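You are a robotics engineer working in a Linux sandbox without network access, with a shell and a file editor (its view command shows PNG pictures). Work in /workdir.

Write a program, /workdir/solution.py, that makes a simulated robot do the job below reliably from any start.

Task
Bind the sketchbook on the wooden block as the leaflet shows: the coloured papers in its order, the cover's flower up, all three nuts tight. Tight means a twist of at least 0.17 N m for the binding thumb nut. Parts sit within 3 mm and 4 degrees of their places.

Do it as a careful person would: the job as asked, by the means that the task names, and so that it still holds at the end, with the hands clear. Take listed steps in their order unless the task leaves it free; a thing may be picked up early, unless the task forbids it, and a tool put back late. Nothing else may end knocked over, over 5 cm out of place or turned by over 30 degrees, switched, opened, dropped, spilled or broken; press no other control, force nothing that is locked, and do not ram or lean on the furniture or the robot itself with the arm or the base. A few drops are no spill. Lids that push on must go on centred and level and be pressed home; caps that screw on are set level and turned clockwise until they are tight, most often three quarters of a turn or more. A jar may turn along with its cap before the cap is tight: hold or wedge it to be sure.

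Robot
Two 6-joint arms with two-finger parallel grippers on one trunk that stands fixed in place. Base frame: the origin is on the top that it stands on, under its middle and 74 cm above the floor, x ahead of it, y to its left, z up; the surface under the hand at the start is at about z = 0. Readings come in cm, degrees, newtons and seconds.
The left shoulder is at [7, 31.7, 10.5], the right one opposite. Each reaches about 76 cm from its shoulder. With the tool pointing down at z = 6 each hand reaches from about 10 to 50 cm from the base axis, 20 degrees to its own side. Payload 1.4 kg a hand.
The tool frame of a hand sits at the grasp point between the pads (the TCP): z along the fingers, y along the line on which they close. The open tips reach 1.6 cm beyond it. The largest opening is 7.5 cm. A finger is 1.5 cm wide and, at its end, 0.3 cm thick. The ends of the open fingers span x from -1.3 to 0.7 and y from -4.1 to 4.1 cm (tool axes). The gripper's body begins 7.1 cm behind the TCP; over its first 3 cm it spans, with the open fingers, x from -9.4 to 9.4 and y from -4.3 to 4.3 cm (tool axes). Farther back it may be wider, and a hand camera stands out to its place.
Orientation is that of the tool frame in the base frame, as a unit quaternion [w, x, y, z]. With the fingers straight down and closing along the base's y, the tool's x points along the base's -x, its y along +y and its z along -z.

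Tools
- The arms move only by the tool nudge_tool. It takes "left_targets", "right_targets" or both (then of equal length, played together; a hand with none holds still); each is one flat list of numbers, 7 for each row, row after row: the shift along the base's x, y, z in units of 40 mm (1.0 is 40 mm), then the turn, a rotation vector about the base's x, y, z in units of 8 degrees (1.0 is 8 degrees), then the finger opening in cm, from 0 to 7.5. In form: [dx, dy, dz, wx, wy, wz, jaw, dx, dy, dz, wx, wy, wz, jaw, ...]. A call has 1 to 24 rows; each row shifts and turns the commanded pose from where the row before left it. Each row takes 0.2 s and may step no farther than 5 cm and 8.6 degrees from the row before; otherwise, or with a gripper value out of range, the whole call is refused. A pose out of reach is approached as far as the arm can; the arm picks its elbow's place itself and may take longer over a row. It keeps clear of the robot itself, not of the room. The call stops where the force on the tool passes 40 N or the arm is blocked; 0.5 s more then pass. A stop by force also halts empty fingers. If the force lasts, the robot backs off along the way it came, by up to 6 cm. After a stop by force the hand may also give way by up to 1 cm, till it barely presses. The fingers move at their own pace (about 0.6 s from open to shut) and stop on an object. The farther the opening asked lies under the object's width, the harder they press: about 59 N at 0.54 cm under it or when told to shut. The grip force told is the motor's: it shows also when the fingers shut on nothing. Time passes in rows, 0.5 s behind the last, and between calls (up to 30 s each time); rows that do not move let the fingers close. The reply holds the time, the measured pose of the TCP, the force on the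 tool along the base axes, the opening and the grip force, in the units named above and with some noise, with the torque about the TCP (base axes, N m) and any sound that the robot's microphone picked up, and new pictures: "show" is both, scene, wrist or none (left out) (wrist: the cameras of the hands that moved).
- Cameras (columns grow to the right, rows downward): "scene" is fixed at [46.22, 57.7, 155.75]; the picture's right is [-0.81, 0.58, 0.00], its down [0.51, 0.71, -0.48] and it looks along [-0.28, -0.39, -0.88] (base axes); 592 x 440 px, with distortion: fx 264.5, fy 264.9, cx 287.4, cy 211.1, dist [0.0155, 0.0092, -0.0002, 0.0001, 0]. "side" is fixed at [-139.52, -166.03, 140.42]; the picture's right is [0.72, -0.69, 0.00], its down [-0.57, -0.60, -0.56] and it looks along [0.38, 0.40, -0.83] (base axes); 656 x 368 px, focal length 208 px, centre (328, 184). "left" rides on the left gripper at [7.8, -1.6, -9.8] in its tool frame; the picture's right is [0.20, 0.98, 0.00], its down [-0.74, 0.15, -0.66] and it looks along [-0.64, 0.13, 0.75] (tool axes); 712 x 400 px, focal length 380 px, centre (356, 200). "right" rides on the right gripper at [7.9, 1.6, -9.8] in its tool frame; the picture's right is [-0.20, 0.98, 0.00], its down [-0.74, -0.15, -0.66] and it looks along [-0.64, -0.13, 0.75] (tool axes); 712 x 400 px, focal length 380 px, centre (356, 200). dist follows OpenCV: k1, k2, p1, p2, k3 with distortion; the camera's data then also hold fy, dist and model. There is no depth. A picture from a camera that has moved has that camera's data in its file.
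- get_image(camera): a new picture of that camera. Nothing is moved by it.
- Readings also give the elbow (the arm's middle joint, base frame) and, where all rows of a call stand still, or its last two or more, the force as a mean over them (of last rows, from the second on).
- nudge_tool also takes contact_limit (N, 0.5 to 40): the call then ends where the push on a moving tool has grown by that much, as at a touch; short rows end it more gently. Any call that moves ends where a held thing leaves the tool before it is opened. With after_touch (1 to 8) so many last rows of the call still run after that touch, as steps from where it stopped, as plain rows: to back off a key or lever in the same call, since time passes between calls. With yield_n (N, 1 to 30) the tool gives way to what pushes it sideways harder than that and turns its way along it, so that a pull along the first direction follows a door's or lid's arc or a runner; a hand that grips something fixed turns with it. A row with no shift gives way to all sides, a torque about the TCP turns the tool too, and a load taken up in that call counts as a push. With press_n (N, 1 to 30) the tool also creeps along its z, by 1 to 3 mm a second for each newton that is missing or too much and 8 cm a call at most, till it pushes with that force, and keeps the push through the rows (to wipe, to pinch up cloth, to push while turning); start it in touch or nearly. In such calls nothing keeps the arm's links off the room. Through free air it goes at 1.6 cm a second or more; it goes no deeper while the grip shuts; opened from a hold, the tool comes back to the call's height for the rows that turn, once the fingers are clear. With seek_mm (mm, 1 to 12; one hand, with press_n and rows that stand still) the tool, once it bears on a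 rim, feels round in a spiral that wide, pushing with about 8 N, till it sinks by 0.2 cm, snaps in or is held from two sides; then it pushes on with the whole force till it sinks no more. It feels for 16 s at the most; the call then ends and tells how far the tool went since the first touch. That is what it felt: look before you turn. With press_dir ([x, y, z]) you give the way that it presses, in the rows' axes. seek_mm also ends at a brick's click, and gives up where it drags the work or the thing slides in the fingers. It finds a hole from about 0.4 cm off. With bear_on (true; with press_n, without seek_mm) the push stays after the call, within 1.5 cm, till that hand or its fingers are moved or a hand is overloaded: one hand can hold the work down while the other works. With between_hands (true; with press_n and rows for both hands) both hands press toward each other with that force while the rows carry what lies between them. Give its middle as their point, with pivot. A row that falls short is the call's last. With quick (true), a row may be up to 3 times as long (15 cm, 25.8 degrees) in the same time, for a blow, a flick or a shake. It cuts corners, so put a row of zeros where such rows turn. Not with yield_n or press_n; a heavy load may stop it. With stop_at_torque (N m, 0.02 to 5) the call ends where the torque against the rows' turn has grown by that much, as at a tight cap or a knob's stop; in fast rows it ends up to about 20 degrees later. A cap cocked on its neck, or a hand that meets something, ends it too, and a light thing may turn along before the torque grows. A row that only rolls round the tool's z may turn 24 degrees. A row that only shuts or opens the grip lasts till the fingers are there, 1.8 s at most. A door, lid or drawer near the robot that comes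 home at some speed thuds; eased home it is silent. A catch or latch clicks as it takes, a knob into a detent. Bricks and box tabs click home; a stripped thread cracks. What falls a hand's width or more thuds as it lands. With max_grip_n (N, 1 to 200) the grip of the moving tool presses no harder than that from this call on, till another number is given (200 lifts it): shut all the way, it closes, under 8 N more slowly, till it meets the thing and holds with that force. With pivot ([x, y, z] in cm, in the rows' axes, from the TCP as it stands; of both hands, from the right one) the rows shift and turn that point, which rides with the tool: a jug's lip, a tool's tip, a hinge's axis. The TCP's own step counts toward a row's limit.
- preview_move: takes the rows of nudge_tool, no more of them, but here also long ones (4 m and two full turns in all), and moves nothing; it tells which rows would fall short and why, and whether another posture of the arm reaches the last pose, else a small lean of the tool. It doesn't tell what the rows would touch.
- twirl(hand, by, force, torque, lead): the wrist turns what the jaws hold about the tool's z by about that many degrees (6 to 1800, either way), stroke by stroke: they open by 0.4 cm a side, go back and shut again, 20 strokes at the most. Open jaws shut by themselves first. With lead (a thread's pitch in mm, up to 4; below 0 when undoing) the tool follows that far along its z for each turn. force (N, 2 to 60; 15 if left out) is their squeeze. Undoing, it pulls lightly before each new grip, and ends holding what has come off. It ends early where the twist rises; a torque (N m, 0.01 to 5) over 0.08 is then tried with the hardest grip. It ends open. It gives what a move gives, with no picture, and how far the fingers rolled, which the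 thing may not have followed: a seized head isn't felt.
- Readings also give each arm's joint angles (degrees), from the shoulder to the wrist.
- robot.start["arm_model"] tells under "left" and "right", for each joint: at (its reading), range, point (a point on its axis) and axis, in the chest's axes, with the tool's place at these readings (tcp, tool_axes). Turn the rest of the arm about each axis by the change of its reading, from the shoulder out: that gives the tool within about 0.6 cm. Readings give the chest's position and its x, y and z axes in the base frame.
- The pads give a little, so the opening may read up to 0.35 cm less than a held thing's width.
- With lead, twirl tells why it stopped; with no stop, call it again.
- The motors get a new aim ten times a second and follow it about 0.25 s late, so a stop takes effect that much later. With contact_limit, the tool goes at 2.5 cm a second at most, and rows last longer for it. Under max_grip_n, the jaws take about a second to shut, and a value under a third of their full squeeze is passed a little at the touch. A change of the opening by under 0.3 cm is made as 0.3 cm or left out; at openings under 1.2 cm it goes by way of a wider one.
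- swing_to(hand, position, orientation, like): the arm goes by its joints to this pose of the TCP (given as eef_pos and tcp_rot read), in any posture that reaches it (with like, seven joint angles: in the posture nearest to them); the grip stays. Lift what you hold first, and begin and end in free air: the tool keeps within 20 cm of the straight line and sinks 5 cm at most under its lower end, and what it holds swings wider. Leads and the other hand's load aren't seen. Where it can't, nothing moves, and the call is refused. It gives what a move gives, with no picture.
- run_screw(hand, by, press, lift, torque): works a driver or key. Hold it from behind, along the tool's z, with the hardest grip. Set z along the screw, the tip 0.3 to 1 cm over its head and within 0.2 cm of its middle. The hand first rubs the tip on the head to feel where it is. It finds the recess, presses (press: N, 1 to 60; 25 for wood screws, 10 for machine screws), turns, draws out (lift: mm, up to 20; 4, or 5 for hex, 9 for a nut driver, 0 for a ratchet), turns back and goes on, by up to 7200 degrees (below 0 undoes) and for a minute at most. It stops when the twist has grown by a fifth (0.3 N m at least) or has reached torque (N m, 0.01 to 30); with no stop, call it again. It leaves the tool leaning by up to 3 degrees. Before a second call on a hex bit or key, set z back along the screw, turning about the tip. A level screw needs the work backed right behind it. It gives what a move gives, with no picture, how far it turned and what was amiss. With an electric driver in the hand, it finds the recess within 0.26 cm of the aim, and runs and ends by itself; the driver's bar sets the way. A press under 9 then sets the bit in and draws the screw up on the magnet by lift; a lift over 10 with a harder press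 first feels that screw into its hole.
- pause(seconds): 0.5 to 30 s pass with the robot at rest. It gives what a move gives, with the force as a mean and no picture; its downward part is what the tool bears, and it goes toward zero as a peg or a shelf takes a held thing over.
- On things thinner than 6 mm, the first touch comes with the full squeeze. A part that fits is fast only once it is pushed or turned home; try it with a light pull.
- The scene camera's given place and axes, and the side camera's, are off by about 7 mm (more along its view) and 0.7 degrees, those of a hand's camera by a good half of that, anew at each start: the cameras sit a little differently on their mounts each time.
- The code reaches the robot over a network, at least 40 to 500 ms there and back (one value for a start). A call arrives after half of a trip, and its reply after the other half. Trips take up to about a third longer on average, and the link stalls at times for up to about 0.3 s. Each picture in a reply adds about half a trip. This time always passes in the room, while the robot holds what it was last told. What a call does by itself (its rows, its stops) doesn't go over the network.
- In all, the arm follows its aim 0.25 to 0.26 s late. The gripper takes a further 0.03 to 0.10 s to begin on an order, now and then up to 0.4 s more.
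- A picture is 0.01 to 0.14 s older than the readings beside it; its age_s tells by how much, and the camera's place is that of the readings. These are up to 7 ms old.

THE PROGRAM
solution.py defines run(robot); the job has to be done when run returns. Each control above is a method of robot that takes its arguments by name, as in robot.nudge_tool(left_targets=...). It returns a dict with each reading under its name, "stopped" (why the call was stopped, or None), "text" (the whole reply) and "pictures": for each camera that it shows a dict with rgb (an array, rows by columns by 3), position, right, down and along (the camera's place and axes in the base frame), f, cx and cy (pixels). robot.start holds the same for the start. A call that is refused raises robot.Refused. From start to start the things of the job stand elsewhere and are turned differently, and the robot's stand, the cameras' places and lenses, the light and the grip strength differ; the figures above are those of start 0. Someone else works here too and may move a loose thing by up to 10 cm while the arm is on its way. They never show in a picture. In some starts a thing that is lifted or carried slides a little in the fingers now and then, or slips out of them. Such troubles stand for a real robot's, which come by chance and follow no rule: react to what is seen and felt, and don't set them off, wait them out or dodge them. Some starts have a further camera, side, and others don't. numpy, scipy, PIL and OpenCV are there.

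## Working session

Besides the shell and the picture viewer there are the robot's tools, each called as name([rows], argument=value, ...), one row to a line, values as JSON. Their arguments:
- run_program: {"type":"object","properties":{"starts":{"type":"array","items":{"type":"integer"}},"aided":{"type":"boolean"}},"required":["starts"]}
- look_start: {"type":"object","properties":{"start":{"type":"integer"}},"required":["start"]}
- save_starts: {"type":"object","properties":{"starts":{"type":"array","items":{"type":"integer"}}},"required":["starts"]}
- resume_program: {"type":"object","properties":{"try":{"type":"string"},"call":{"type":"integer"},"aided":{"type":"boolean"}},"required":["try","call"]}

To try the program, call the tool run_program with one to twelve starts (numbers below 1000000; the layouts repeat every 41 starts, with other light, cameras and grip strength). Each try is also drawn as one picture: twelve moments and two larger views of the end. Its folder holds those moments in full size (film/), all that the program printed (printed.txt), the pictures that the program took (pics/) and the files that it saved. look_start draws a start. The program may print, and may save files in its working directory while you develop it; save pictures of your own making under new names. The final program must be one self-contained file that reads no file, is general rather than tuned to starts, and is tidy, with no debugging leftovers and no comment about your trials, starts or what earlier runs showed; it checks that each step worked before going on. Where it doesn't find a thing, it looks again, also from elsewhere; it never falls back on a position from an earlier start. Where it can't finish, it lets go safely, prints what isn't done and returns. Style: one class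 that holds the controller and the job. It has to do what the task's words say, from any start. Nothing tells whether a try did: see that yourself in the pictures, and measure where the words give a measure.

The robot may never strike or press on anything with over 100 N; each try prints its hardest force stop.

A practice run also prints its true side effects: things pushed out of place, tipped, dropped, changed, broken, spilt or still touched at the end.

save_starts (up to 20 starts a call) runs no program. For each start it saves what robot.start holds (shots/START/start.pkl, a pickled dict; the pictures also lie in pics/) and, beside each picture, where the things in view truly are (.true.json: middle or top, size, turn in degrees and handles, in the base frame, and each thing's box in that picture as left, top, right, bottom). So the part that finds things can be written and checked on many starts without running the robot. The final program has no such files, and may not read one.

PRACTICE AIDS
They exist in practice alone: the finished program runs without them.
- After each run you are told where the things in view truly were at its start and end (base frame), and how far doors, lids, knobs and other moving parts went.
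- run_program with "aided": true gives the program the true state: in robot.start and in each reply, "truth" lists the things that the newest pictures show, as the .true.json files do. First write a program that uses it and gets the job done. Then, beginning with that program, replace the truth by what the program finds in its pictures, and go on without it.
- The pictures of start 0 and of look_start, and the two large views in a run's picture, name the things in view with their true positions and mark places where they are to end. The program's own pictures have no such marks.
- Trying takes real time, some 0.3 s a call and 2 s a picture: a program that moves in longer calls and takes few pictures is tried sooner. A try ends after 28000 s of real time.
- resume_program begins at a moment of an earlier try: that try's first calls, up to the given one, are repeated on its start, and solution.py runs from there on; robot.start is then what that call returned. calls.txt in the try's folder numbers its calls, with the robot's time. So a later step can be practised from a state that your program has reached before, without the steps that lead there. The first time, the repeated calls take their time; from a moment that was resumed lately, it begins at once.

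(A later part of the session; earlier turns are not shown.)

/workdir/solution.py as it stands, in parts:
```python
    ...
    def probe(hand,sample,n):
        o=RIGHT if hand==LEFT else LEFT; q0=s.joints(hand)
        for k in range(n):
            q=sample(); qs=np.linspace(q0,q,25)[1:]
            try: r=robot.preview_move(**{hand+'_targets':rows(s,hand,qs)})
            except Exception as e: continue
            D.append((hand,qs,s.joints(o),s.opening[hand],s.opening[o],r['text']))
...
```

```bash
cd /workdir; cat src/e_job.py; cat devrun.py devtools.py; cat build.sh
```

```text
    # What the hands hold.

    def hold_at(self, hand, goal):
        """The TCP's pose that puts what the hand holds at the goal."""
        return goal @ inverse(self.held[hand][1])

    def note_held(self, hand, pose):
        self.held[hand] = (self.held[hand][0], inverse(self.tool(hand)) @ pose)

    def take(self, hand, name):
        self.held[hand] = (name, inverse(self.tool(hand)) @ self.pose_of(name))
        self.held_width[hand] = self.state[hand + "_width"]
        self.poses.pop(name, None)

    def let_go(self, hand, opening, lands=None):
        name = self.held[hand][0]
        self.poses[name] = self.pose_of(name) if lands is None else lands
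        del self.held[hand]
        self.jaws(hand, opening)

    def lose(self, hand):
        name = self.held[hand][0]
        self.last_seen[name] = self.pose_of(name)
        del self.held[hand]
        return self.Lost("the %s slipped out of the %s hand" % (name, hand))

    def forget(self, name):
        self.last_seen[name] = self.poses.pop(name)

    # Getting to know the table.

    def survey(self):
        """Finds the board and the loose parts, and calibrates both arms on the board."""
        self.lift(LEFT, 4, pace=1.5)
        views = []
        for posture in SURVEY[LEFT]:
            self.swing(LEFT, posture)
            views.append(self.look(LEFT))
        if len(self.sightings[LEFT]) < 4:
            raise self.Failed("the board was not found")
        self.detect(["bar"], views)
        self.detect(NUTS, views)
        self.swing(LEFT, PARKED[LEFT])
        base = motion(self.model[LEFT][:6])
        self.prior[RIGHT][:2] = carry(base, np.subtract(FOOT[RIGHT], FOOT[LEFT]))[:2]
        self.prior[RIGHT][5] = self.model[LEFT][5]
        self.doubt[RIGHT][:2] = 2.5
        self.model[RIGHT] = self.prior[RIGHT].copy()
        self.covariance[RIGHT] = np.diag(self.doubt[RIGHT] ** 2)
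        self.step(RIGHT, np.array([-2.0, 0, 3.0, 0, 0, 0]))
        for posture in SURVEY[RIGHT]:
            self.swing(RIGHT, posture)
            self.look(RIGHT)
        if len(self.sightings[RIGHT]) < 3:
            raise self.Failed("the right camera did not find the board")
        self.travel(RIGHT, shift(-6, 0, 19) @ turn(y=15) @ RIGHT_GRASP)
        self.look(RIGHT)
        self.swing(RIGHT, PARKED[RIGHT])

    def candidates(self, name, views, ways, spots):
        """The resting poses that best match the edges in the views, well apart from each other."""
        scene, found = self.scene([name]), []
        spots = spots[distances(scene[1:], spots + [0, 0, 1]) > 0.5]
        visible = [in_sight(view, spots + [0, 0, 1]) for view in views]
        for view, seen in zip(views, visible):
            seen[seen] = ~hidden(scene[1:], view.camera[:3, 3], spots[seen] + [0, 0, 1])
        for way in ways:
            points, directions = outline(self.shapes[name], carry(inverse(way), [0.0, 0, 40]), 1.5)
            poses = np.tile(way, (len(spots), 1, 1))
            poses[:, :3, 3] += spots
            total = np.zeros(len(spots))
            for view, seen in zip(views, visible):
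                score = edge_score(view, poses[seen], points, directions, 4 if name in NUTS else 8)
                total[seen] += np.maximum(score / len(points) - 0.15, 0)
            found += [(total[k], poses[k]) for k in np.argsort(-total)[:300] if total[k] > 0]
        kept = []
        for score, pose in sorted(found, key=lambda option: -option[0]):
            if len(kept) < 8 and all(norm(pose[:2, 3] - other[:2, 3]) > 1.5 for other in kept):
                kept.append(pose)
        return kept

    def detect(self, names, views):
        """Searches the views for parts of one kind and notes where they are."""
        name, views, fits = names[0], [view for view in views if view.located], []
        if name in NUTS:
            doubt, search, share, points = spread(0.2, (8, 8, 0.01)), {}, 0.85, 30
        else:
            doubt, search, share, points = spread(0.5, (5, 5, 3)), {"tries": 1000, "step": 0.5}, 0.75, 60
        fresh = [unexplained(view, self.scene()) for view in views]
        for ways, spots in resting_ways(name):
            for pose in self.candidates(name, fresh, ways, spots):
                near = [view for view in views if in_sight(view, pose[None, :3, 3])[0]]
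                fit = near and self.sight(near, name, doubt, expected=pose, **search)
                if fit and fit.share > share and fit.matched > points * min(len(views), 3):
                    fits.append(fit)
            if fits and name not in NUTS:
                break
        for fit in sorted(fits, key=lambda fit: -fit.share):
            missing = [name for name in names if name not in self.poses]
            known = [self.poses[name][:3, 3] for name in NUTS if name in self.poses]
            if missing and (name not in NUTS or all(norm(fit.pose[:3, 3] - other) > 1.5 for other in known)):
                self.poses[missing[0]] = fit.pose

    def find(self, name):
        """Looks round for a part, beginning where it was last."""
        def remoteness(posture):
            camera = self.true_camera(LEFT, self.model[LEFT], np.array(posture, float))
            local = carry(inverse(camera), self.last_seen.get(name, np.eye(4))[:3, 3] * [1, 1, 0])
            return norm(local[:2] * [1, 1.8]) / max(local[2], 1)

        views = []
        self.jaws(LEFT, WIDEST)
        for posture in sorted(SURVEY[LEFT], key=remoteness):
            if self.clearance(LEFT, np.array([posture], float))[0] > 1:
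                self.swing(LEFT, posture)
                views.append(self.look(LEFT))
                if len(views) in (2, 4, 7):
                    self.detect([name], views)
                if name in self.poses:
                    return
        self.detect([name], views)
        if name not in self.poses:
            raise self.Failed("the %s was not found" % name)

    # Picking things up from above with the left hand.

    def roomiest(self, options, opening, goals=lambda choice: [], **scene):
        """Of (cost, TCP pose, choice) options, the choice that the left hand can come down on with most room."""
        best, chosen = -99, None
        for cost, tool, choice in sorted(options, key=lambda option: option[0]):
            if -cost < best:
                break
            if joint_room(self.solve(LEFT, tool)) < 2:
                continue
            tools = [tool, shift(0, 0, 0.5) @ tool, tool @ shift(0, 0, -2.5), tool @ shift(0, 0, -APPROACH),
                     shift(0, 0, 4) @ tool]
            joints = np.array([self.solve(LEFT, pose) for pose in tools + goals(choice)])
            room = joint_room(joints).min()
            if room > 2:
                free = self.clearance(LEFT, joints[:5], opening, **scene)
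                score = min(room - 8, 0) / 4 + 4 * min(free[1:].min() - 0.55, 0) - cost
                if free.min() > 0 and score > best:
                    best, chosen = score, choice
        return chosen

    def choose_grasp(self, name, grasps, goals=(), without=(), extra=()):
        """The part's pose, turned in its symmetry, and a grasp that can both fetch it and put it at the goals."""
        pose = self.poses[name]
        options = [(cost, pose @ turn(z=flip) @ grasp, (pose @ turn(z=flip), grasp)) for cost, flip, grasp in grasps]
        options = [option for option in options if abs(option[1][2, 1]) < 0.3 or name not in NUTS]
        return self.roomiest(options, LOOSE[name].opening, lambda choice: [goal @ choice[1] for goal in goals],
                             without=(name, *without), extra=extra)

    def grasp(self, name, grasp):
        """Takes a part where it lies; looks twice on the way, as it may have been moved."""
        part = LOOSE[name]
        doubt = spread((0.3, 0.3, 0.1), (1, 1, 0.01 if name in NUTS else 2))
        self.jaws(LEFT, part.opening)
        self.travel(LEFT, self.poses[name] @ grasp @ shift(0, 0, -APPROACH))
        for back in (2.2, 0):
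            fit = self.sight([self.look(LEFT)], name, doubt, tries=1500, step=0.2)
            if fit.share < 0.6 or fit.matched < 12:
                self.forget(name)
                break
            self.poses[name] = fit.pose
            self.line(LEFT, fit.pose @ grasp @ shift(0, 0, -back), pace=0.8, within=0.07 + back / 20)
        else:
            if part.width - 0.45 < self.jaws(LEFT, 0, max_grip_n=part.force) < part.width + 0.3:
                self.take(LEFT, name)
                self.lift(LEFT, 4)
                return True
            self.forget(name)
            self.jaws(LEFT, part.opening)
        self.back_off(LEFT, 3)
        return False

    def fetch(self, name, goals=()):
        """Takes a part so that it can be put at the goals; one that lies awkwardly is first moved."""
        for _ in range(6):
            if LEFT in self.held:
                return
            if name not in self.poses:
                self.find(name)
            choice = self.choose_grasp(name, LOOSE[name].fitting, goals)
            if choice and choice[0][2, 2] > 0.96:
                self.poses[name] = choice[0]
                self.grasp(name, choice[1])
            else:
                self.set_aside(name)
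        if LEFT not in self.held:
            raise self.Failed("the %s could not be picked up" % name)

    def set_aside(self, name):
        """Moves a part to a free place on the board, where it stands upright."""
        choice = self.choose_grasp(name, LOOSE[name].moving)
        if choice is None:
            self.forget(name)
            raise self.Failed("there is no way to grasp the " + name)
        self.poses[name] = choice[0]
        if self.grasp(name, choice[1]):
            self.put_down()

    def put_down(self):
        name, in_hand = self.held[LEFT]
        part, things, options = LOOSE[name], self.scene([name, "board"]) + board_shape()[1:], []
        room = distances(things, np.array([(x, y, 2) for x, y in SPARE_PLACES]))
        for k in np.argsort(-room)[:4]:
            for lean in part.leans:
                height = part.under * np.cos(lean * DEG) + part.half * abs(np.sin(lean * DEG)) + BOARD_TOP + 0.1
                for yaw in range(-180, 180, 20):
                    level = shift(*SPARE_PLACES[k], 0) @ turn(z=yaw)
                    goal = shift(0, 0, height) @ level @ turn(y=lean)
                    tool = goal @ inverse(in_hand)
                    cost = abs(lean) / 10 + 5 * (1 + tool[2, 2]) + max(10 - room[k], 0) / 2
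                    options.append((cost, tool, (goal, shift(0, 0, BOARD_TOP + part.under) @ level)))
        choice = self.roomiest(options, part.opening, without=[name])
        if choice is None:
            raise self.Failed("there is no free place for the " + name)
        self.travel(LEFT, self.hold_at(LEFT, shift(0, 0, 3) @ choice[0]), pace=2.5)
        self.note_held(LEFT, self.watch_held(spread(0.2, (4, 4, 0.01 if name in NUTS else 3))))
        self.line(LEFT, self.hold_at(LEFT, shift(0, 0, 0.5) @ choice[0]), pace=0.6)
        self.lift(LEFT, -0.55, pace=0.2)
        self.let_go(LEFT, part.opening, choice[1])
        self.back_off(LEFT, 4)
        fit = self.sight([self.look(LEFT)], name, spread((0.6, 0.6, 0.05), (1, 1, 0.01 if name in NUTS else 4)), tries=3000)
        self.poses[name] = fit.pose
        if fit.share < 0.6:
            self.forget(name)

    def align(self, hand, goal, watch, within, lever=PITCH, rounds=7):
        """Brings what the hand holds to the goal; watch gives the pose at which it is seen."""
        for attempt in range(rounds + 1):
            pose = watch()
            self.note_held(hand, pose)
            rest = gap(pose, goal)
            off = np.abs(rest[:2]).max() + lever * abs(rest[5])
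            if off < within and abs(rest[2]) < 0.15 or attempt == rounds:
                return off
            way = self.way_to(hand, self.hold_at(hand, goal))
            self.step(hand, way * (1 if norm(rest[:3]) > 0.3 else 0.7), pace=0.6)

    def watch_held(self, doubt):
        """Where the left camera sees the part in the left hand; it may have slid in the fingers."""
        name, view = self.held[LEFT][0], self.look(LEFT)
        fit = self.sight([view], name, doubt, tries=1500, step=0.2)
        if fit.share < 0.7:
            wider = self.sight([view], name, np.maximum(doubt, spread(0.5, (8, 8, 0 if name in NUTS else 8))),
                               tries=8000, step=0.2)
            fit = wider if wider.share > fit.share + 0.08 else fit
        if fit.share < 0.45:
            raise self.Failed("the %s is not seen in the hand" % name)
        return fit.pose

    def watch_posts(self):
        """Looks down on the block and notes where the posts are."""
        self.travel(LEFT, WATCH @ inverse(MOUNT[LEFT]))
        self.jaws(LEFT, WIDEST)
        view = self.look(LEFT)
        self.poses["bar"] = self.sight([view], "bar", spread((0.08, 0.08, 0.02), (0.1, 1.5, 0.3))).pose
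        return view

    # The post bar.

    def seat_bar(self):
        self.fetch("bar", [SEAT, shift(0, 0, 3) @ SEAT])
        self.travel(LEFT, self.hold_at(LEFT, shift(0, 0, 3) @ SEAT), pace=2.5)
        self.align(LEFT, shift(0, 0, 1.5) @ SEAT, lambda: self.watch_held(spread(0.3, 2)), 0.15)
        self.align(LEFT, shift(0, 0, 0.65) @ SEAT, lambda: self.watch_held(spread(0.1, 0.5)), 0.06)
        self.lift(LEFT, -0.9, pace=0.15)
        self.let_go(LEFT, LOOSE["bar"].opening, SEAT)
        self.back_off(LEFT, 4)
        fit = self.sight([self.look(LEFT)], "bar", spread(0.2, 2), tries=1500)
        self.poses["bar"] = fit.pose
        rest = gap(SEAT, fit.pose)
        if fit.share < 0.55:
            self.forget("bar")
        if fit.share < 0.55 or norm(rest[:2]) > 0.3 or rest[2] > 0.2 or norm(rest[3:]) > 3 * DEG:
            raise self.Failed("the bar does not sit in its groove")

    def clear_nuts(self):
        """Moves the nuts that the finished stack would put out of reach."""
        for name in NUTS:
            if (name in self.poses and self.choose_grasp(name, LOOSE[name].moving)
                    and not self.choose_grasp(name, LOOSE[name].fitting, without=ORDER, extra=FINISHED)):
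                self.set_aside(name)
                if name not in self.poses:
                    self.find(name)
                    raise self.Failed("the %s was not where it had been" % name)

    # The covers and papers.

    def draw_sheet(self, name):
        """The left hand lifts a sheet out of the rack by its inner top corner."""
        self.jaws(LEFT, SHEET_OPENING)
        self.travel(LEFT, self.poses[name] @ LEFT_GRASP @ shift(0, 0, -APPROACH))
        fit = self.sight([self.look(LEFT)], name, spread((0.02, 0.05, 0.15), (0.3, 1.5, 0.1)))
        if fit.share < 0.5:
            raise self.Failed("the %s is not in its rack" % name)
        self.poses[name] = fit.pose
        self.line(LEFT, fit.pose @ LEFT_GRASP, pace=1)
        if self.jaws(LEFT, 0, max_grip_n=200) < thickness(name) / 3:
            self.jaws(LEFT, SHEET_OPENING)
< truncated lines 304-319 >
...aise self.Failed("the %s is not seen in the left hand" % name)
        self.note_held(LEFT, fit.pose)
        self.travel(RIGHT, fit.pose @ RIGHT_GRASP @ shift(0, 0, -5))
        self.line(RIGHT, fit.pose @ RIGHT_GRASP, pace=1, within=0.2)
        if self.jaws(RIGHT, 0) < thickness(name) / 3:
            self.jaws(RIGHT, SHEET_OPENING)
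            self.back_off(RIGHT, 5)
            raise self.Failed("the right hand missed the " + name)
        self.take(RIGHT, name)
        del self.held[LEFT]
        self.jaws(LEFT, SHEET_OPENING)
        self.back_off(LEFT, 4.5)

    def watch_sheet(self, name, doubt):
        view, shape = self.snap(LEFT), self.shapes[name] + holes(SHEET_HOLES, thickness(name))
        fit = self.sight([view], name, doubt, shape, tries=3000)
        if fit.share < 0.65:
            wider = self.sight([view], name, spread(1, 6), shape, tries=12000)
            fit = wider if wider.share > fit.share + 0.08 else fit
        if fit.share < 0.45:
            raise self.Failed("the %s is not seen over the block" % name)
        return fit.pose

    def thread_sheet(self, name, stack):
        """The right hand slips the sheet over the posts while the left camera watches from above."""
        self.watch_posts()
        bar, thick = self.poses["bar"], thickness(name)
        tips = carry(bar, [0, 0, POST_TOP])[2]
        drop = np.clip(tips - 1 - thick - stack, 0.2, 1.2)
        tilt = np.arcsin((1.55 - drop) / (SHEET_WIDTH / 2 + SHEET_HOLES)) / DEG

        def over(height):
            on_post = carry(bar, [0, 0, min(height, tips) - bar[2, 3]])
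            return (shift(on_post[0], on_post[1], height + thick / 2) @ turn(z=heading(bar)) @ turn(y=tilt)
                    @ shift(-SHEET_HOLES, 0, 0))

        self.travel(RIGHT, self.hold_at(RIGHT, over(tips + 3)), pace=2.5)
        self.align(RIGHT, over(tips + 1.2), lambda: self.watch_sheet(name, spread(0.6, 3)), 0.3)
        self.align(RIGHT, over(tips + 0.35), lambda: self.watch_sheet(name, spread(0.15, 0.7)), 0.07)
        for height in np.linspace(tips - 0.8, stack + drop, int((tips - 0.8 - stack - drop) / 1.2) + 2):
            self.line(RIGHT, self.hold_at(RIGHT, over(height)), pace=0.3, corrections=0)
            self.note_held(RIGHT, self.watch_sheet(name, spread(0.15, 0.7)))
        if carry(self.pose_of(name), [SHEET_HOLES, 0, -thick / 2])[2] > tips - 0.25:
            self.line(RIGHT, self.hold_at(RIGHT, over(tips + 3)), pace=0.6, corrections=0)
            raise self.Failed("the %s did not go over the posts" % name)
        lies = shift(bar[0, 3], bar[1, 3], stack + thick / 2) @ turn(z=heading(bar)) @ shift(-SHEET_HOLES, 0, 0)
        self.let_go(RIGHT, thick + 0.7, lies)
        self.back_off(RIGHT, 5.5, pace=0.6)
        self.poses[name] = self.watch_sheet(name, spread((0.1, 0.1, 0.2), (0.5, 1.5, 0.5)))
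        self.swing(RIGHT, PARKED[RIGHT])

    def lay_sheet(self, name):
        stack = BLOCK_TOP + sum(thickness(below) for below in ORDER[:ORDER.index(name)])
        if not self.held:
            if name not in self.poses:
                raise self.Failed("the %s has fallen" % name)
            self.draw_sheet(name)
        if LEFT in self.held:
            self.pass_sheet(name)
        self.thread_sheet(name, stack)
        pose, top = self.poses.pop(name), stack + thickness(name)
        self.poses["stack"] = shift(pose[0, 3], pose[1, 3], (BLOCK_TOP + top) / 2) @ turn(z=heading(pose))
        self.shapes["stack"] = sheet_shape(top - BLOCK_TOP)

    # The spine strip.

    def lay_strip(self):
        bar = self.poses["bar"]
        tips = carry(bar, [0, 0, POST_TOP])
        lies = shift(tips[0], tips[1], STACK_TOP + STRIP_THICK / 2) @ turn(z=heading(bar))
        self.fetch("strip", [lies, shift(0, 0, 3.5) @ lies])
        self.travel(LEFT, self.hold_at(LEFT, shift(0, 0, 3.5) @ lies), pace=2.5)
        clear = tips[2] - STACK_TOP
        self.align(LEFT, shift(0, 0, clear + 1) @ lies, lambda: self.watch_held(spread(0.3, 2)), 0.2)
        self.align(LEFT, shift(0, 0, clear + 0.3) @ lies, lambda: self.watch_held(spread(0.1, 0.5)), 0.07)
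        self.line(LEFT, self.hold_at(LEFT, shift(0, 0, 0.15) @ lies), pace=0.2, corrections=0)
        self.note_held(LEFT, self.watch_held(spread(0.1, 0.5)))
        if self.pose_of("strip")[2, 3] > lies[2, 3] + clear - 0.3:
            self.lift(LEFT, 3)
            raise self.Failed("the strip did not go over the posts")
        self.let_go(LEFT, 3.2, lies)
        self.back_off(LEFT, 4)
        fit = self.sight([self.watch_posts()], "strip", spread(0.1, 0.5))
        if fit.share < 0.6:
            self.forget("strip")
            raise self.Failed("the strip does not lie on the cover")
        self.poses["strip"] = fit.pose

    # The nuts.

    def start_nut(self, name, post):
        """Sets a nut on a post's tip and gives it a first turn."""
        tip = carry(self.poses["bar"], [0, post, POST_TOP])
        on_tip = shift(*tip) @ shift(0, 0, NUT_HEIGHT / 2)
        self.fetch(name, [on_tip @ turn(z=yaw) for yaw in (NUT_TURN, 0)])
        on_tip = on_tip @ turn(z=NUT_TURN)
        self.travel(LEFT, self.hold_at(LEFT, shift(0, 0, 2) @ on_tip), pace=2.5)
        self.align(LEFT, shift(0, 0, 1) @ on_tip, lambda: self.watch_held(spread(0.15, (2, 2, 0.01))), 0.2, 0)
        self.align(LEFT, shift(0, 0, 0.4) @ on_tip, lambda: self.watch_held(spread(0.08, (0.7, 0.7, 0.01))), 0.06, 0)
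        self.lift(LEFT, -0.8, pace=0.1)
        tool = self.tool(LEFT)
        self.through(LEFT, [about(tip, [0, 0, 0, 0, 0, -yaw * DEG]) @ tool for yaw in np.linspace(0, NUT_TURN, 11)],
                     press_n=2, press_dir=[0, 0, -1])
        self.let_go(LEFT, 3.4, shift(0, 0, -0.35) @ on_tip)
        fit = self.sight([self.look(LEFT)], name, spread(0.15, (3, 3, 0.01)), step=0.12)
        self.poses[name] = fit.pose
        rest = gap(on_tip, fit.pose)
        if fit.share < 0.55 or norm(rest[:2]) > 0.3 or rest[2] > -0.05 or norm(rest[3:5]) > 8 * DEG:
            self.back_off(LEFT, 4)
            if fit.share < 0.55:
                self.forget(name)
            raise self.Failed("the %s did not take to its post" % name)

    def turn_nut(self, name, start, end, **options):
        """Swings the hand about the nut's axis from one heading to another."""
        axis = shift(*self.poses[name][:2, 3], STACK_TOP + STRIP_THICK + NUT_HEIGHT / 2 + 0.05)
        yaws = np.linspace(start, end, int(abs(end - start) / 8) + 2)
        return self.through(LEFT, [axis @ turn(z=yaw) @ NUT_GRASP for yaw in yaws], **options)

    def hand_yaw(self):
        return heading(self.tool(LEFT) @ inverse(NUT_GRASP))

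    def regrip(self, name, force):
        self.jaws(LEFT, 3.4)
        self.turn_nut(name, self.hand_yaw(), NUT_TURN)
        axis = shift(*self.poses[name][:2, 3], STACK_TOP + STRIP_THICK + NUT_HEIGHT / 2 + 0.05)
        self.line(LEFT, axis @ turn(z=NUT_TURN) @ NUT_GRASP, within=0.1, corrections=1)
        if self.jaws(LEFT, 0, max_grip_n=force) < 1.9:
            raise self.Failed("the fingers missed the " + name)

    def tighten(self, name):
        for _ in range(16):
            self.regrip(name, LOOSE[name].force)
            if not self.turn_nut(name, NUT_TURN, -NUT_TURN, stop_at_torque=0.12):
                break
        self.jaws(LEFT, 3.4)
        self.back_off(LEFT, 4)

    def fit_nut(self, name, post):
        self.start_nut(name, post)
        self.tighten(name)

    # The whole job.

    def steps(self):
        return ([("survey", self.survey), ("post bar", self.seat_bar), ("clearing the nuts", self.clear_nuts)]
                + [(name, partial(self.lay_sheet, name)) for name in ORDER] + [("spine strip", self.lay_strip)]
                + [(name, partial(self.fit_nut, name, post)) for name, post in zip(NUTS, POSTS)])

    def attempt(self, step):
        for tries_left in (3, 2, 1, 0):
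            try:
                return step()
            except self.Failed as trouble:
                print("trouble:", trouble)
                if not tries_left:
                    raise

    def work(self):
        steps = self.steps()
        try:
            while steps:
                self.attempt(steps[0][1])
                del steps[0]
            self.travel(LEFT, WATCH @ inverse(MOUNT[LEFT]))
        except (self.Failed, self.robot.Refused) as trouble:
            print("Stopped, as %s. Not done: %s." % (trouble, ", ".join(title for title, _ in steps)))


def run(robot):
    Binder(robot).work()
import sys,pickle,time,os,traceback
from devtools import *
class Proxy:
    def __init__(s,robot,n=0):
        s.r=robot; s.start=robot.start; s.Refused=robot.Refused; s.n=n; s.truth={}; s.f=open('dev.log','w'); s.upd(robot.start); s.t=0
    def upd(s,r):
        if r.get('truth'): s.last=r['truth']
    def log(s,*a): print('%3d'%s.n,*a,file=s.f,flush=True)
    def __getattr__(s,k):
        fn=getattr(s.r,k)
        def call(**kw):
            try: r=fn(**kw)
            except Exception as e: s.log('REFUSED',k,e); raise
            s.n+=1; s.upd(r); s.t=r.get('t',s.t)
            extra=[l for l in r.get('text','').split('\n') if l and not l.startswith(('t:','left','right','chest','head','stops so far'))] if k!='get_image' else []
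            if r.get('stopped') or extra: s.log('  !!',k,r.get('stopped'),extra)
            return r
        return call
class Dev(Binder):
    def log(s,*a): s.robot.log(*a)
    def tr(s,name):
        key={'bar':'post bar','strip':'spine strip','block':'binding block'}.get(name,'binding thumb nut' if 'nut' in name else name+' block' if 'paper' in name else name)
        return [t for t in getattr(s.robot,'last',[]) if t['name']==key]
    def B(s):
        if not hasattr(s,'_B'): t=s.tr('block')[0]['centre']; s._B=np.array([t[0],t[1],0])
        return s._B
    def trs(s,name):
        try: return ' truth '+' '.join('%s y%.0f t%.0f'%(np.array(t['centre'])-s.B(),t['yaw'],t['tilt']) for t in s.tr(name)) if s.tr(name) else ''
        except Exception: return ''
    def snap(s,hand):
        v=super().snap(hand); v.n=s.robot.n; s.keep(v); return v
    def keep(s,v):
        os.makedirs('views',exist_ok=True)
        pickle.dump(dict(view={k:x for k,x in vars(v).items() if k not in('image','distances','rgb','free')},poses={n:s.pose_of(n) for n in list(s.poses)+[h[0] for h in s.held.values()]},model=s.model[v.hand],truth=getattr(s.robot,'last',None),free=np.packbits(v.free)),open('views/%04d.pkl'%v.n,'wb'))
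    def locate(s,v):
        c=v.camera; f=super().locate(v); s.log('locate',v.hand,'%.2f %d'%(f.share,f.matched),'' if v.located else 'NO',f6(gap(c,v.camera))); s.keep(v); return f
    def sight(s,views,name,doubt,shape=None,expected=None,**kw):
        if getattr(s,'quiet',0): return super().sight(views,name,doubt,shape,expected,**kw)
        e=s.pose_of(name) if expected is None else expected; f=super().sight(views,name,doubt,shape,expected,**kw); v=views[-1]
        s.log('sight',name,'%.2f %d'%(f.share,f.matched),'at',f6(gap(np.eye(4),f.pose)),'d',f6(gap(e,f.pose))+s.trs(name)); s.keep(v)
        os.makedirs('ov',exist_ok=True); im=overlay(v,shape or s.shapes[name],f.pose,s.scene([name]),s=2,step=.3); cv2.imwrite('ov/%04d_%s.jpg'%(v.n,name.replace(' ','_')),im); return f
    def detect(s,names,views):
        s.quiet=1; t=time.process_time(); super().detect(names,views); s.quiet=0
        s.log('detect',len(views),'%.0fs'%(time.process_time()-t),[(n,f6(gap(np.eye(4),s.poses[n])) if n in s.poses else None) for n in names],s.trs(names[0]))
    def attempt(s,step):
        def logged():
            try: return step()
            except s.Failed as e: s.log('TROUBLE',e); raise
        super().attempt(logged); s.mark(getattr(step,'args',[getattr(step,'__name__','')])[0])
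    def through(s,h,P,*a,**k):
        r=super().through(h,P,*a,**k); s.log(' through',h,len(P),'err',f6(gap(P[-1],s.tool(h))),s.stat(h),'g',s.state[h+'_gripper_force']); return r
    def stat(s,h): return 'F%s T%s w%.2f'%(np.round(s.state[h+'_contact_force'],0),np.array(s.state[h+'_ft_torque']),s.state[h+'_width'])
    def line(s,h,pose,*a,**k):
        s.inl=1; r=super().line(h,pose,*a,**k); s.inl=0; s.log(' line',h,pose[:3,3],'err',f6(gap(pose,s.tool(h))),s.stat(h),'room %.0f'%joint_room(s.joints(h))); return r
    def step(s,h,c,*a,**k):
        t=s.tool(h); r=super().step(h,c,*a,**k)
        if not getattr(s,'inl',0): s.log(' step',h,f6(c),'went',f6(gap(t,s.tool(h))),s.stat(h))
        return r
    def route(s,h,g,*a,**k):
        t=time.time(); r=super().route(h,g,*a,**k); s.log(' route',h,len(r)-2,'vias to',g.round(),'%.1fs'%(time.time()-t)); return r
    def jaws(s,h,o,**k):
        r=super().jaws(h,o,**k); s.log(' jaws',h,o,s.stat(h),'g',s.state[h+'_gripper_force']); return r
    def mark(s,tag):
        s.log('MARK',tag,'t',s.robot.t)
        pickle.dump({k:v for k,v in vars(s).items() if k!='robot'},open('state_%d.pkl'%s.robot.n,'wb'))
    @classmethod
    def resume(c,robot,run,n):
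        s=c.__new__(c); s.__dict__.update(pickle.load(open('/workdir/runs/%s/state_%d.pkl'%(run,n),'rb'))); s.robot=Proxy(robot,n)
        if 'left_eef_pos' in robot.start: s.state=robot.start
        return s
import job, numpy as np, cv2
from job import *
np.set_printoptions(precision=2,suppress=True,linewidth=170)
def f6(x): return '[%s | %s]'%(' '.join('%.2f'%v for v in x[:3]),' '.join('%.2f'%v for v in x[3:]/DEG))
def overlay(view,shape,pose=np.eye(4),others=(),s=1,step=.4,im=None,mask=True):
    if im is None:
        im=(255*(view.rgb[:,:,::-1]/255.)**.75).astype(np.uint8)
        if mask: im[view.free==0]=im[view.free==0]*[1,.75,.75]+[0,0,0]
        im=cv2.resize(im,None,fx=s,fy=s,interpolation=cv2.INTER_CUBIC)
    P,D=seen_edges(view,shape,pose,list(others),step)
    if len(P):
        u,n,_=edge_geometry(view,pose,P,D,np.zeros(3)); o,w=nearby_edges(view,u,n,2); g=((np.abs(o)<1)&(w>.2)).any(1)
        for p,k in zip(u,g): cv2.circle(im,(int((p[0]+.5)*s),int((p[1]+.5)*s)),1 if s>1 else 1,(0,255,0) if k else (0,0,255),-1)
    return im
class Fake:
    def __init__(s,start): s.start=start; s.pic=None
    def get_image(s,camera): return {'pictures':{camera:s.pic}}
import pickle,glob
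def loadview(run,n):
    d=pickle.load(open('/workdir/runs/%s/views/%04d.pkl'%(run,n),'rb')); v=SimpleNamespace(**d['view'])
    v.rgb=cv2.imread(picfile(run,n))[:,:,::-1].copy()
    v.image=cv2.GaussianBlur(v.rgb.astype(np.float32),(0,0),.6); v.distances=None; v.free=np.unpackbits(d['free']).reshape(400,712); v.poses=d['poses']; v.truth=d['truth']; v.model=d['model']
    return v

import os
def picfile(run,n):
    R='/workdir/runs/%s/'%run; vs=sorted(int(f[:4]) for f in os.listdir(R+'views'))
    ps=sorted((f for f in os.listdir(R+'pics') if f.endswith('png') and not f.startswith('000')),key=lambda f:int(f.split('_')[0]))
    ps=ps[len(ps)-len(vs):] if len(ps)>len(vs) else ps
    return R+'pics/'+ps[vs.index(n)]
cd /workdir && cat src/a_geometry.py src/b_vision.py src/c_world.py src/d_control.py src/e_job.py > job.py
```

```bash
cd /workdir; cat runs/016_start74/solution.py; cat solution.py; cat f3.py; ls; nproc
```

```text
import sys; sys.path.insert(0,'/workdir')
from devrun import *
class A(Dev):
    def tq(s):
        s.state=s.robot.pause(seconds=.6); return s.state['left_ft_torque'][2]
    def tighten(s,name):
        for k in range(16):
            s.regrip(name,25)
            if not s.turn_nut(name,NUT_TURN,-NUT_TURN,stop_at_torque=.12): break
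        s.log('TIGHT',name,'stroke',k,'yaw %.0f'%s.hand_yaw(),'T',s.tq(),s.trs(name))
        i=NUTS.index(name)
        if i:
            s.regrip(name,(25,25,200)[i]); y=NUT_TURN; out=[]
            for j in range(14):
                s.turn_nut(name,y,y-4); y-=4; t=s.state['left_ft_torque'][2]; out.append((round(s.hand_yaw(),1),t))
                if t>.45: break
            s.log('RAMP',name,[(float(a),b) for a,b in out])
        s.jaws(LEFT,3.4); s.sight([s.look(LEFT)],name,spread(0.15,(3,3,0.01)),step=.12)
        s.back_off(LEFT,4)
def run(robot):
    s=A(Proxy(robot))
    try: s.work()
    except Exception: traceback.print_exc(limit=-3,file=sys.stdout)
    print('t',s.robot.t,'cpu',time.process_time())
import sys; sys.path.insert(0,'/workdir')
from devrun import *
import re
def rows(s,hand,qs):
    T=np.concatenate([s.reading(hand)[None],link_frames(np.array(qs))[:,6]])
    return np.concatenate([np.r_[d[:3]/4,d[3:]/DEG/8,s.opening[hand]] for d in gap(T[:-1],T[1:])]).tolist()
def run(robot):
    s=Dev(Proxy(robot)); st=int(os.getcwd().split('start')[-1]) if 'start' in os.getcwd() else int(time.time()*1000)%1000
    rng=np.random.default_rng(st); D=[]
    s.lift(LEFT,8,pace=3); s.swing(LEFT,[40,-5,85,85,0,0]); s.swing(RIGHT,PARKED[RIGHT])
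    def probe(hand,sample,n):
        o=RIGHT if hand==LEFT else LEFT; q0=s.joints(hand)
        for k in range(n):
            q=sample(); qs=np.linspace(q0,q,25)[1:]
            try: r=robot.preview_move(**{hand+'_targets':rows(s,hand,qs)})
            except Exception as e: continue
            D.append((hand,qs,s.joints(o),s.opening[hand],s.opening[o],r['text']))
    def near_body():
        while 1:
            q=rng.uniform([-125,-60,115,20,-70,-110],[110,30,170,85,70,110])
            if link_frames(q)[6][2,3]>-9.5: return q
    probe(LEFT,near_body,90)
    for ql,qr in (([28,0,88,65,-26,-95],[70,25,90,0,-45,100]),([-20,10,80,70,-30,-60],[50,0,100,20,0,90])):
        s.swing(RIGHT,PARKED[RIGHT]); s.swing(LEFT,ql)
        probe(RIGHT,lambda: rng.uniform([40,-10,40,-60,-70,-110],[100,50,110,85,70,110]),70)
    s.swing(RIGHT,PARKED[RIGHT]); s.swing(LEFT,[40,-5,85,85,0,0])
    pickle.dump(D,open('probe.pkl','wb')); print(len(D))
import pickle,itertools
from devtools import *
st=pickle.load(open('shots/0/start.pkl','rb'))
def mk(B):
    b=Binder(Fake(st)); 
    for h in FOOT: b.model[h][:3]=np.array(FOOT[h])-[B[0],B[1],0]; b.model[h][12:18]=0
    return b
BS=[mk(B) for B in((41,34),(36,34),(41,39),(36,39))]
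def G(x,y,a,flip=False): return shift(x,y,0)@turn(z=a)@axes((0,1,0),(0,0,1),(1,0,0))@turn(z=180*flip)
def hb(h,M,op): B=hand_balls(h,op); return carry(M,B[:,:3]),B[:,3]
def sep(a,b): return (norm(a[0][:,None]-b[0],axis=2)-a[1][:,None]-b[1]).min()
if __name__=='__main__':
  for b in BS: b.poses['bar']=SEAT
  print('left picks')
  for gx,gy,a in((-4.1,4.5,-30),(-4.3,5.8,-30),(-4.3,5.8,-37),(-4.3,5.8,-45),(-4.6,6.2,-40)):
    out=[]
    for b in BS:
        r=[];c=[]
        for n in SLOTS:
            M=b.poses[n]@G(gx,gy,a); q=b.solve(LEFT,M); r.append(joint_room(q)); c.append(b.clearance(LEFT,q[None],2.4,without=[n])[0] if r[-1]>-90 else -9)
        out.append('%.0f/%.1f'%(min(r),min(c)))
    print((gx,gy,a),out)
  print('right places')
  for flip in(0,1):
   for gy,a in itertools.product((-3,-4.5,-5.8),(15,25,35)):
    out=[]; g=G(-5.0,gy,a,flip)
    for b in BS:
        r=[];c=[]
        for z,tilt in((6.6,6),(8,6),(12,6),(12,0)):
            M=shift(2.7,0,z)@turn(y=tilt)@shift(-4.8,0,0)@g; q=b.solve(RIGHT,M); r.append(joint_room(q)); c.append(b.clearance(RIGHT,q[None],.8,without=['block'])[0] if r[-1]>-90 else -9)
        out.append('%.0f/%.1f'%(min(r),min(c)))
    print(flip,gy,a,out,q.round(),'hands',['%.1f'%sep(hb(RIGHT,g,2.5),hb(LEFT,G(*l),2.)) for l in((-4.1,4.5,-30),(-4.3,5.8,-30),(-4.3,5.8,-37),(-4.3,5.8,-45))])
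__pycache__
aik.py
bar.txt
build.sh
cal7.pkl
cams5.pkl
dev.py
devrun.py
devtools.py
f1.py
f2.py
f3.py
f4.py
f5.py
f6.py
f7.py
feas.py
feas2.py
finger.pkl
fitdim.py
g1.py
g10.py
g11.py
g12.py
g2.py
g3.py
g4.py
g5.py
g6.py
g7.py
g8.py
g9.py
h0.py
h1.py
h2.py
h3.py
h4.py
h5.py
h6.py
h7.py
h8.py
h9.py
job.py
kin.py
layouts.pkl
m.png
m2.png
mont.py
o0.txt
o1.txt
pics
runs
shots
solution.py
src
start0
summ.py
summ2.py
summ3.py
t1.py
t2.py
t3.py
t4.py
t5.py
t6.py
t7.py
t8.py
t9.py
top.log
vis.py
zoom.py
2
```

```bash
cd /workdir; sed -n 296,325p src/e_job.py; cat > p1.py <<'E'
import pickle,re,collections
from devtools import *
C=collections.Counter()
for r in ('018_start46','018_start53'):
    D=pickle.load(open('runs/%s/probe.pkl'%r,'rb')); print(len(D))
    for h,qs,qo,op,oo,t in D:
        C[(h,re.sub(r'\d+(\.\d+)?','N',re.sub(r'row \d+(, \d+)*','row',t))[:260])]+=1
for k,v in C.most_common(40): print(v,k)
print([d[5] for d in D if 'body' in d[5]][:3])
E
python3 p1.py
```

```text
        self.travel(LEFT, self.poses[name] @ LEFT_GRASP @ shift(0, 0, -APPROACH))
        fit = self.sight([self.look(LEFT)], name, spread((0.02, 0.05, 0.15), (0.3, 1.5, 0.1)))
        if fit.share < 0.5:
            raise self.Failed("the %s is not in its rack" % name)
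        self.poses[name] = fit.pose
        self.line(LEFT, fit.pose @ LEFT_GRASP, pace=1)
        if self.jaws(LEFT, 0, max_grip_n=200) < thickness(name) / 3:
            self.jaws(LEFT, SHEET_OPENING)
            self.back_off(LEFT, APPROACH)
            raise self.Failed("the left hand missed the " + name)
        self.take(LEFT, name)
        foot = carry(fit.pose, [SHEET_WIDTH / 2, 0, 0])
        way = [shift(0, 0, up) @ about(foot, [0, 0, 0, 0, -lean * DEG, 0]) @ fit.pose
               for up, lean in ((0, 0), (1.9, 1), (3.8, 2), (6, 11), (10, 18), (15.5, 30))]
        self.through(LEFT, [self.hold_at(LEFT, pose) for pose in way], pace=1.2)

    def pass_sheet(self, name):
        """The right hand takes the sheet over by the edge that will overhang the block."""
        self.travel(LEFT, self.hold_at(LEFT, HANDOVER), pace=2.5)
        self.jaws(RIGHT, SHEET_OPENING)
        self.travel(RIGHT, self.pose_of(name) @ SHEET_VIEW, within=1)
        fit = self.sight([self.look(RIGHT)], name, spread(0.6, 3), tries=3000)
        if fit.share < 0.5:
            raise self.Failed("the %s is not seen in the left hand" % name)
        self.note_held(LEFT, fit.pose)
        self.travel(RIGHT, fit.pose @ RIGHT_GRASP @ shift(0, 0, -5))
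        self.line(RIGHT, fit.pose @ RIGHT_GRASP, pace=1, within=0.2)
        if self.jaws(RIGHT, 0) < thickness(name) / 3:
            self.jaws(RIGHT, SHEET_OPENING)
            self.back_off(RIGHT, 5)
230
230
190 ('right', 'every row is in reach')
114 ('left', 'every row is in reach')
38 ('left', "left hand would fall short: row (row: the arm would meet the robot's body; short by N cm and N degrees; no clear posture reaches the last pose from here)")
30 ('right', 'right hand would fall short: row (row: the arm would meet the other arm; short by N cm and N degrees; no clear posture reaches the last pose from here)')
18 ('right', 'right hand would fall short: row (row: the arm would meet the other arm; short by N cm and N degrees; another posture of the arm reaches the last pose)')
10 ('right', "right hand would fall short: row (row: the arm would meet the robot's body; short by N cm and N degrees; no clear posture reaches the last pose from here)")
7 ('right', 'right hand would fall short: row (row: the arm would meet the other arm; short by N cm and N degrees; no clear posture reaches the last pose from here; it does with the tool turned by [N, -N, N] degrees about the base axes)')
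5 ('left', "left hand would fall short: row (row: the arm would meet the robot's body; short by N cm and N degrees; no clear posture reaches the last pose from here; it does with the tool turned by [-N, -N, -N] degrees about the base axes)")
5 ('left', "left hand would fall short: row (row: the arm would meet the robot's body; short by N cm and N degrees; no clear posture reaches the last pose from here; it does with the tool turned by [N, N, -N] degrees about the base axes)")
4 ('left', "left hand would fall short: row (row: the arm would meet the robot's body; short by N cm and N degrees; no clear posture reaches the last pose from here; it does with the tool turned by [-N, N, N] degrees about the base axes)")
4 ('right', 'right hand would fall short: row (row: the arm would meet the other arm; short by N cm and N degrees; no clear posture reaches the last pose from here; it does with the tool turned by [-N, -N, -N] degrees about the base axes)')
4 ('right', 'right hand would fall short: row (row: the arm would meet the other arm; short by N cm and N degrees; no clear posture reaches the last pose from here; it does with the tool turned by [-N, N, N] degrees about the base axes)')
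3 ('left', "left hand would fall short: row (row: the arm would meet the robot's body; short by N cm and N degrees; no clear posture reaches the last pose from here; it does with the tool turned by [-N, -N, N] degrees about the base axes)")
3 ('left', "left hand would fall short: row (row: the arm would meet the robot's body; short by N cm and N degrees; no clear posture reaches the last pose from here; it does with the tool turned by [-N, N, -N] degrees about the base axes)")
3 ('left', "left hand would fall short: row (row: the arm would meet the robot's body; short by N cm and N degrees; no clear posture reaches the last pose from here; it does with the tool turned by [N, -N, N] degrees about the base axes)")
3 ('right', 'right hand would fall short: row (row: the arm would meet the other arm; short by N cm and N degrees; no clear posture reaches the last pose from here; it does with the tool turned by [-N, N, -N] degrees about the base axes)')
3 ('left', "left hand would fall short: row (row: the arm would meet the robot's body; short by N cm and N degrees; no clear posture reaches the last pose from here; it does with the tool turned by [N, N, N] degrees about the base axes)")
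3 ('right', 'right hand would fall short: row (row: the arm would meet the other arm; short by N cm and N degrees; no clear posture reaches the last pose from here; it does with the tool turned by [N, -N, -N] degrees about the base axes)')
2 ('right', "right hand would fall short: row (row: the arm would meet the robot's body; short by N cm and N degrees; another posture of the arm reaches the last pose)")
2 ('right', 'right hand would fall short: row (row: the arm would meet the other arm; short by N cm and N degrees; no clear posture reaches the last pose from here; it does with the tool turned by [N, N, N] degrees about the base axes)')
2 ('right', 'right hand would fall short: row (row: the arm would meet the other arm; short by N cm and N degrees; no clear posture reaches the last pose from here; it does with the tool turned by [N, N, -N] degrees about the base axes)')
2 ('right', "right hand would fall short: row (row: the arm would meet the robot's body; short by N cm and N degrees; no clear posture reaches the last pose from here; it does with the tool turned by [-N, N, -N] degrees about the base axes)")
1 ('left', "left hand would fall short: row (row: the arm would meet the robot's body; short by N cm and N degrees; no clear posture reaches the last pose from here; it does with the tool turned by [N, -N, -N] degrees about the base axes)")
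1 ('left', "left hand would fall short: row (row: the arm would meet the robot's body; short by N cm and N degrees; another posture of the arm reaches the last pose)")
1 ('right', "right hand would fall short: row (row: the arm would meet the robot's body; short by N cm and N degrees; no clear posture reaches the last pose from here; it does with the tool turned by [N, N, N] degrees about the base axes)")
1 ('right', "right hand would fall short: row (row: the arm would meet the robot's body; short by N cm and N degrees; no clear posture reaches the last pose from here; it does with the tool turned by [N, N, -N] degrees about the base axes)")
1 ('right', 'right hand would fall short: row (row: the arm would meet the other arm; short by N cm and N degrees; no clear posture reaches the last pose from here; it does with the tool turned by [-N, -N, N] degrees about the base axes)')
["left hand would fall short: row 21, 22, 23, 24 (row 21: the arm would meet the robot's body; short by 2.2 cm and 6.0 degrees; no clear posture reaches the last pose from here; it does with the tool turned by [-5.0, -10.0, -11.0] degrees about the base axes)", "left hand would fall short: row 15, 16, 17, 18, 19, 20, 21, 22, 23, 24 (row 15: the arm would meet the robot's body; short by 1.0 cm and 3.0 degrees; no clear posture reaches the last pose from here)", "left hand would fall short: row 18, 19, 20, 21, 22, 23, 24 (row 18: the arm would meet the robot's body; short by 2.5 cm and 5.0 degrees; no clear posture reaches the last pose from here; it does with the tool turned by [-8.0, -29.0, 2.0] degrees about the base axes)"]
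```

```bash
cd /workdir; ls runs/016_start74/ runs/016_start74/film; python3 -c "
import cv2
a=cv2.imread('start0/pics/000_scene.png'); print(a.shape)
b=cv2.resize(a[150:420,150:500],None,fx=3,fy=3,interpolation=cv2.INTER_CUBIC); cv2.imwrite('m.png',b)"
```

```text
runs/016_start74/:
calls.txt
dev.log
film
film.png
ov
pics
printed.txt
solution.py
state_120.pkl
state_164.pkl
state_212.pkl
state_255.pkl
state_294.pkl
state_352.pkl
state_39.pkl
state_398.pkl
state_442.pkl
state_474.pkl
state_566.pkl
state_65.pkl
views

runs/016_start74/film:
00_0s.png
01_59s.png
02_119s.png
03_221s.png
04_352s.png
05_545s.png
06_798s.png
07_985s.png
08_1217s.png
09_1582s.png
10_1952s.png
11_2294s.png
(440, 592, 3)
```

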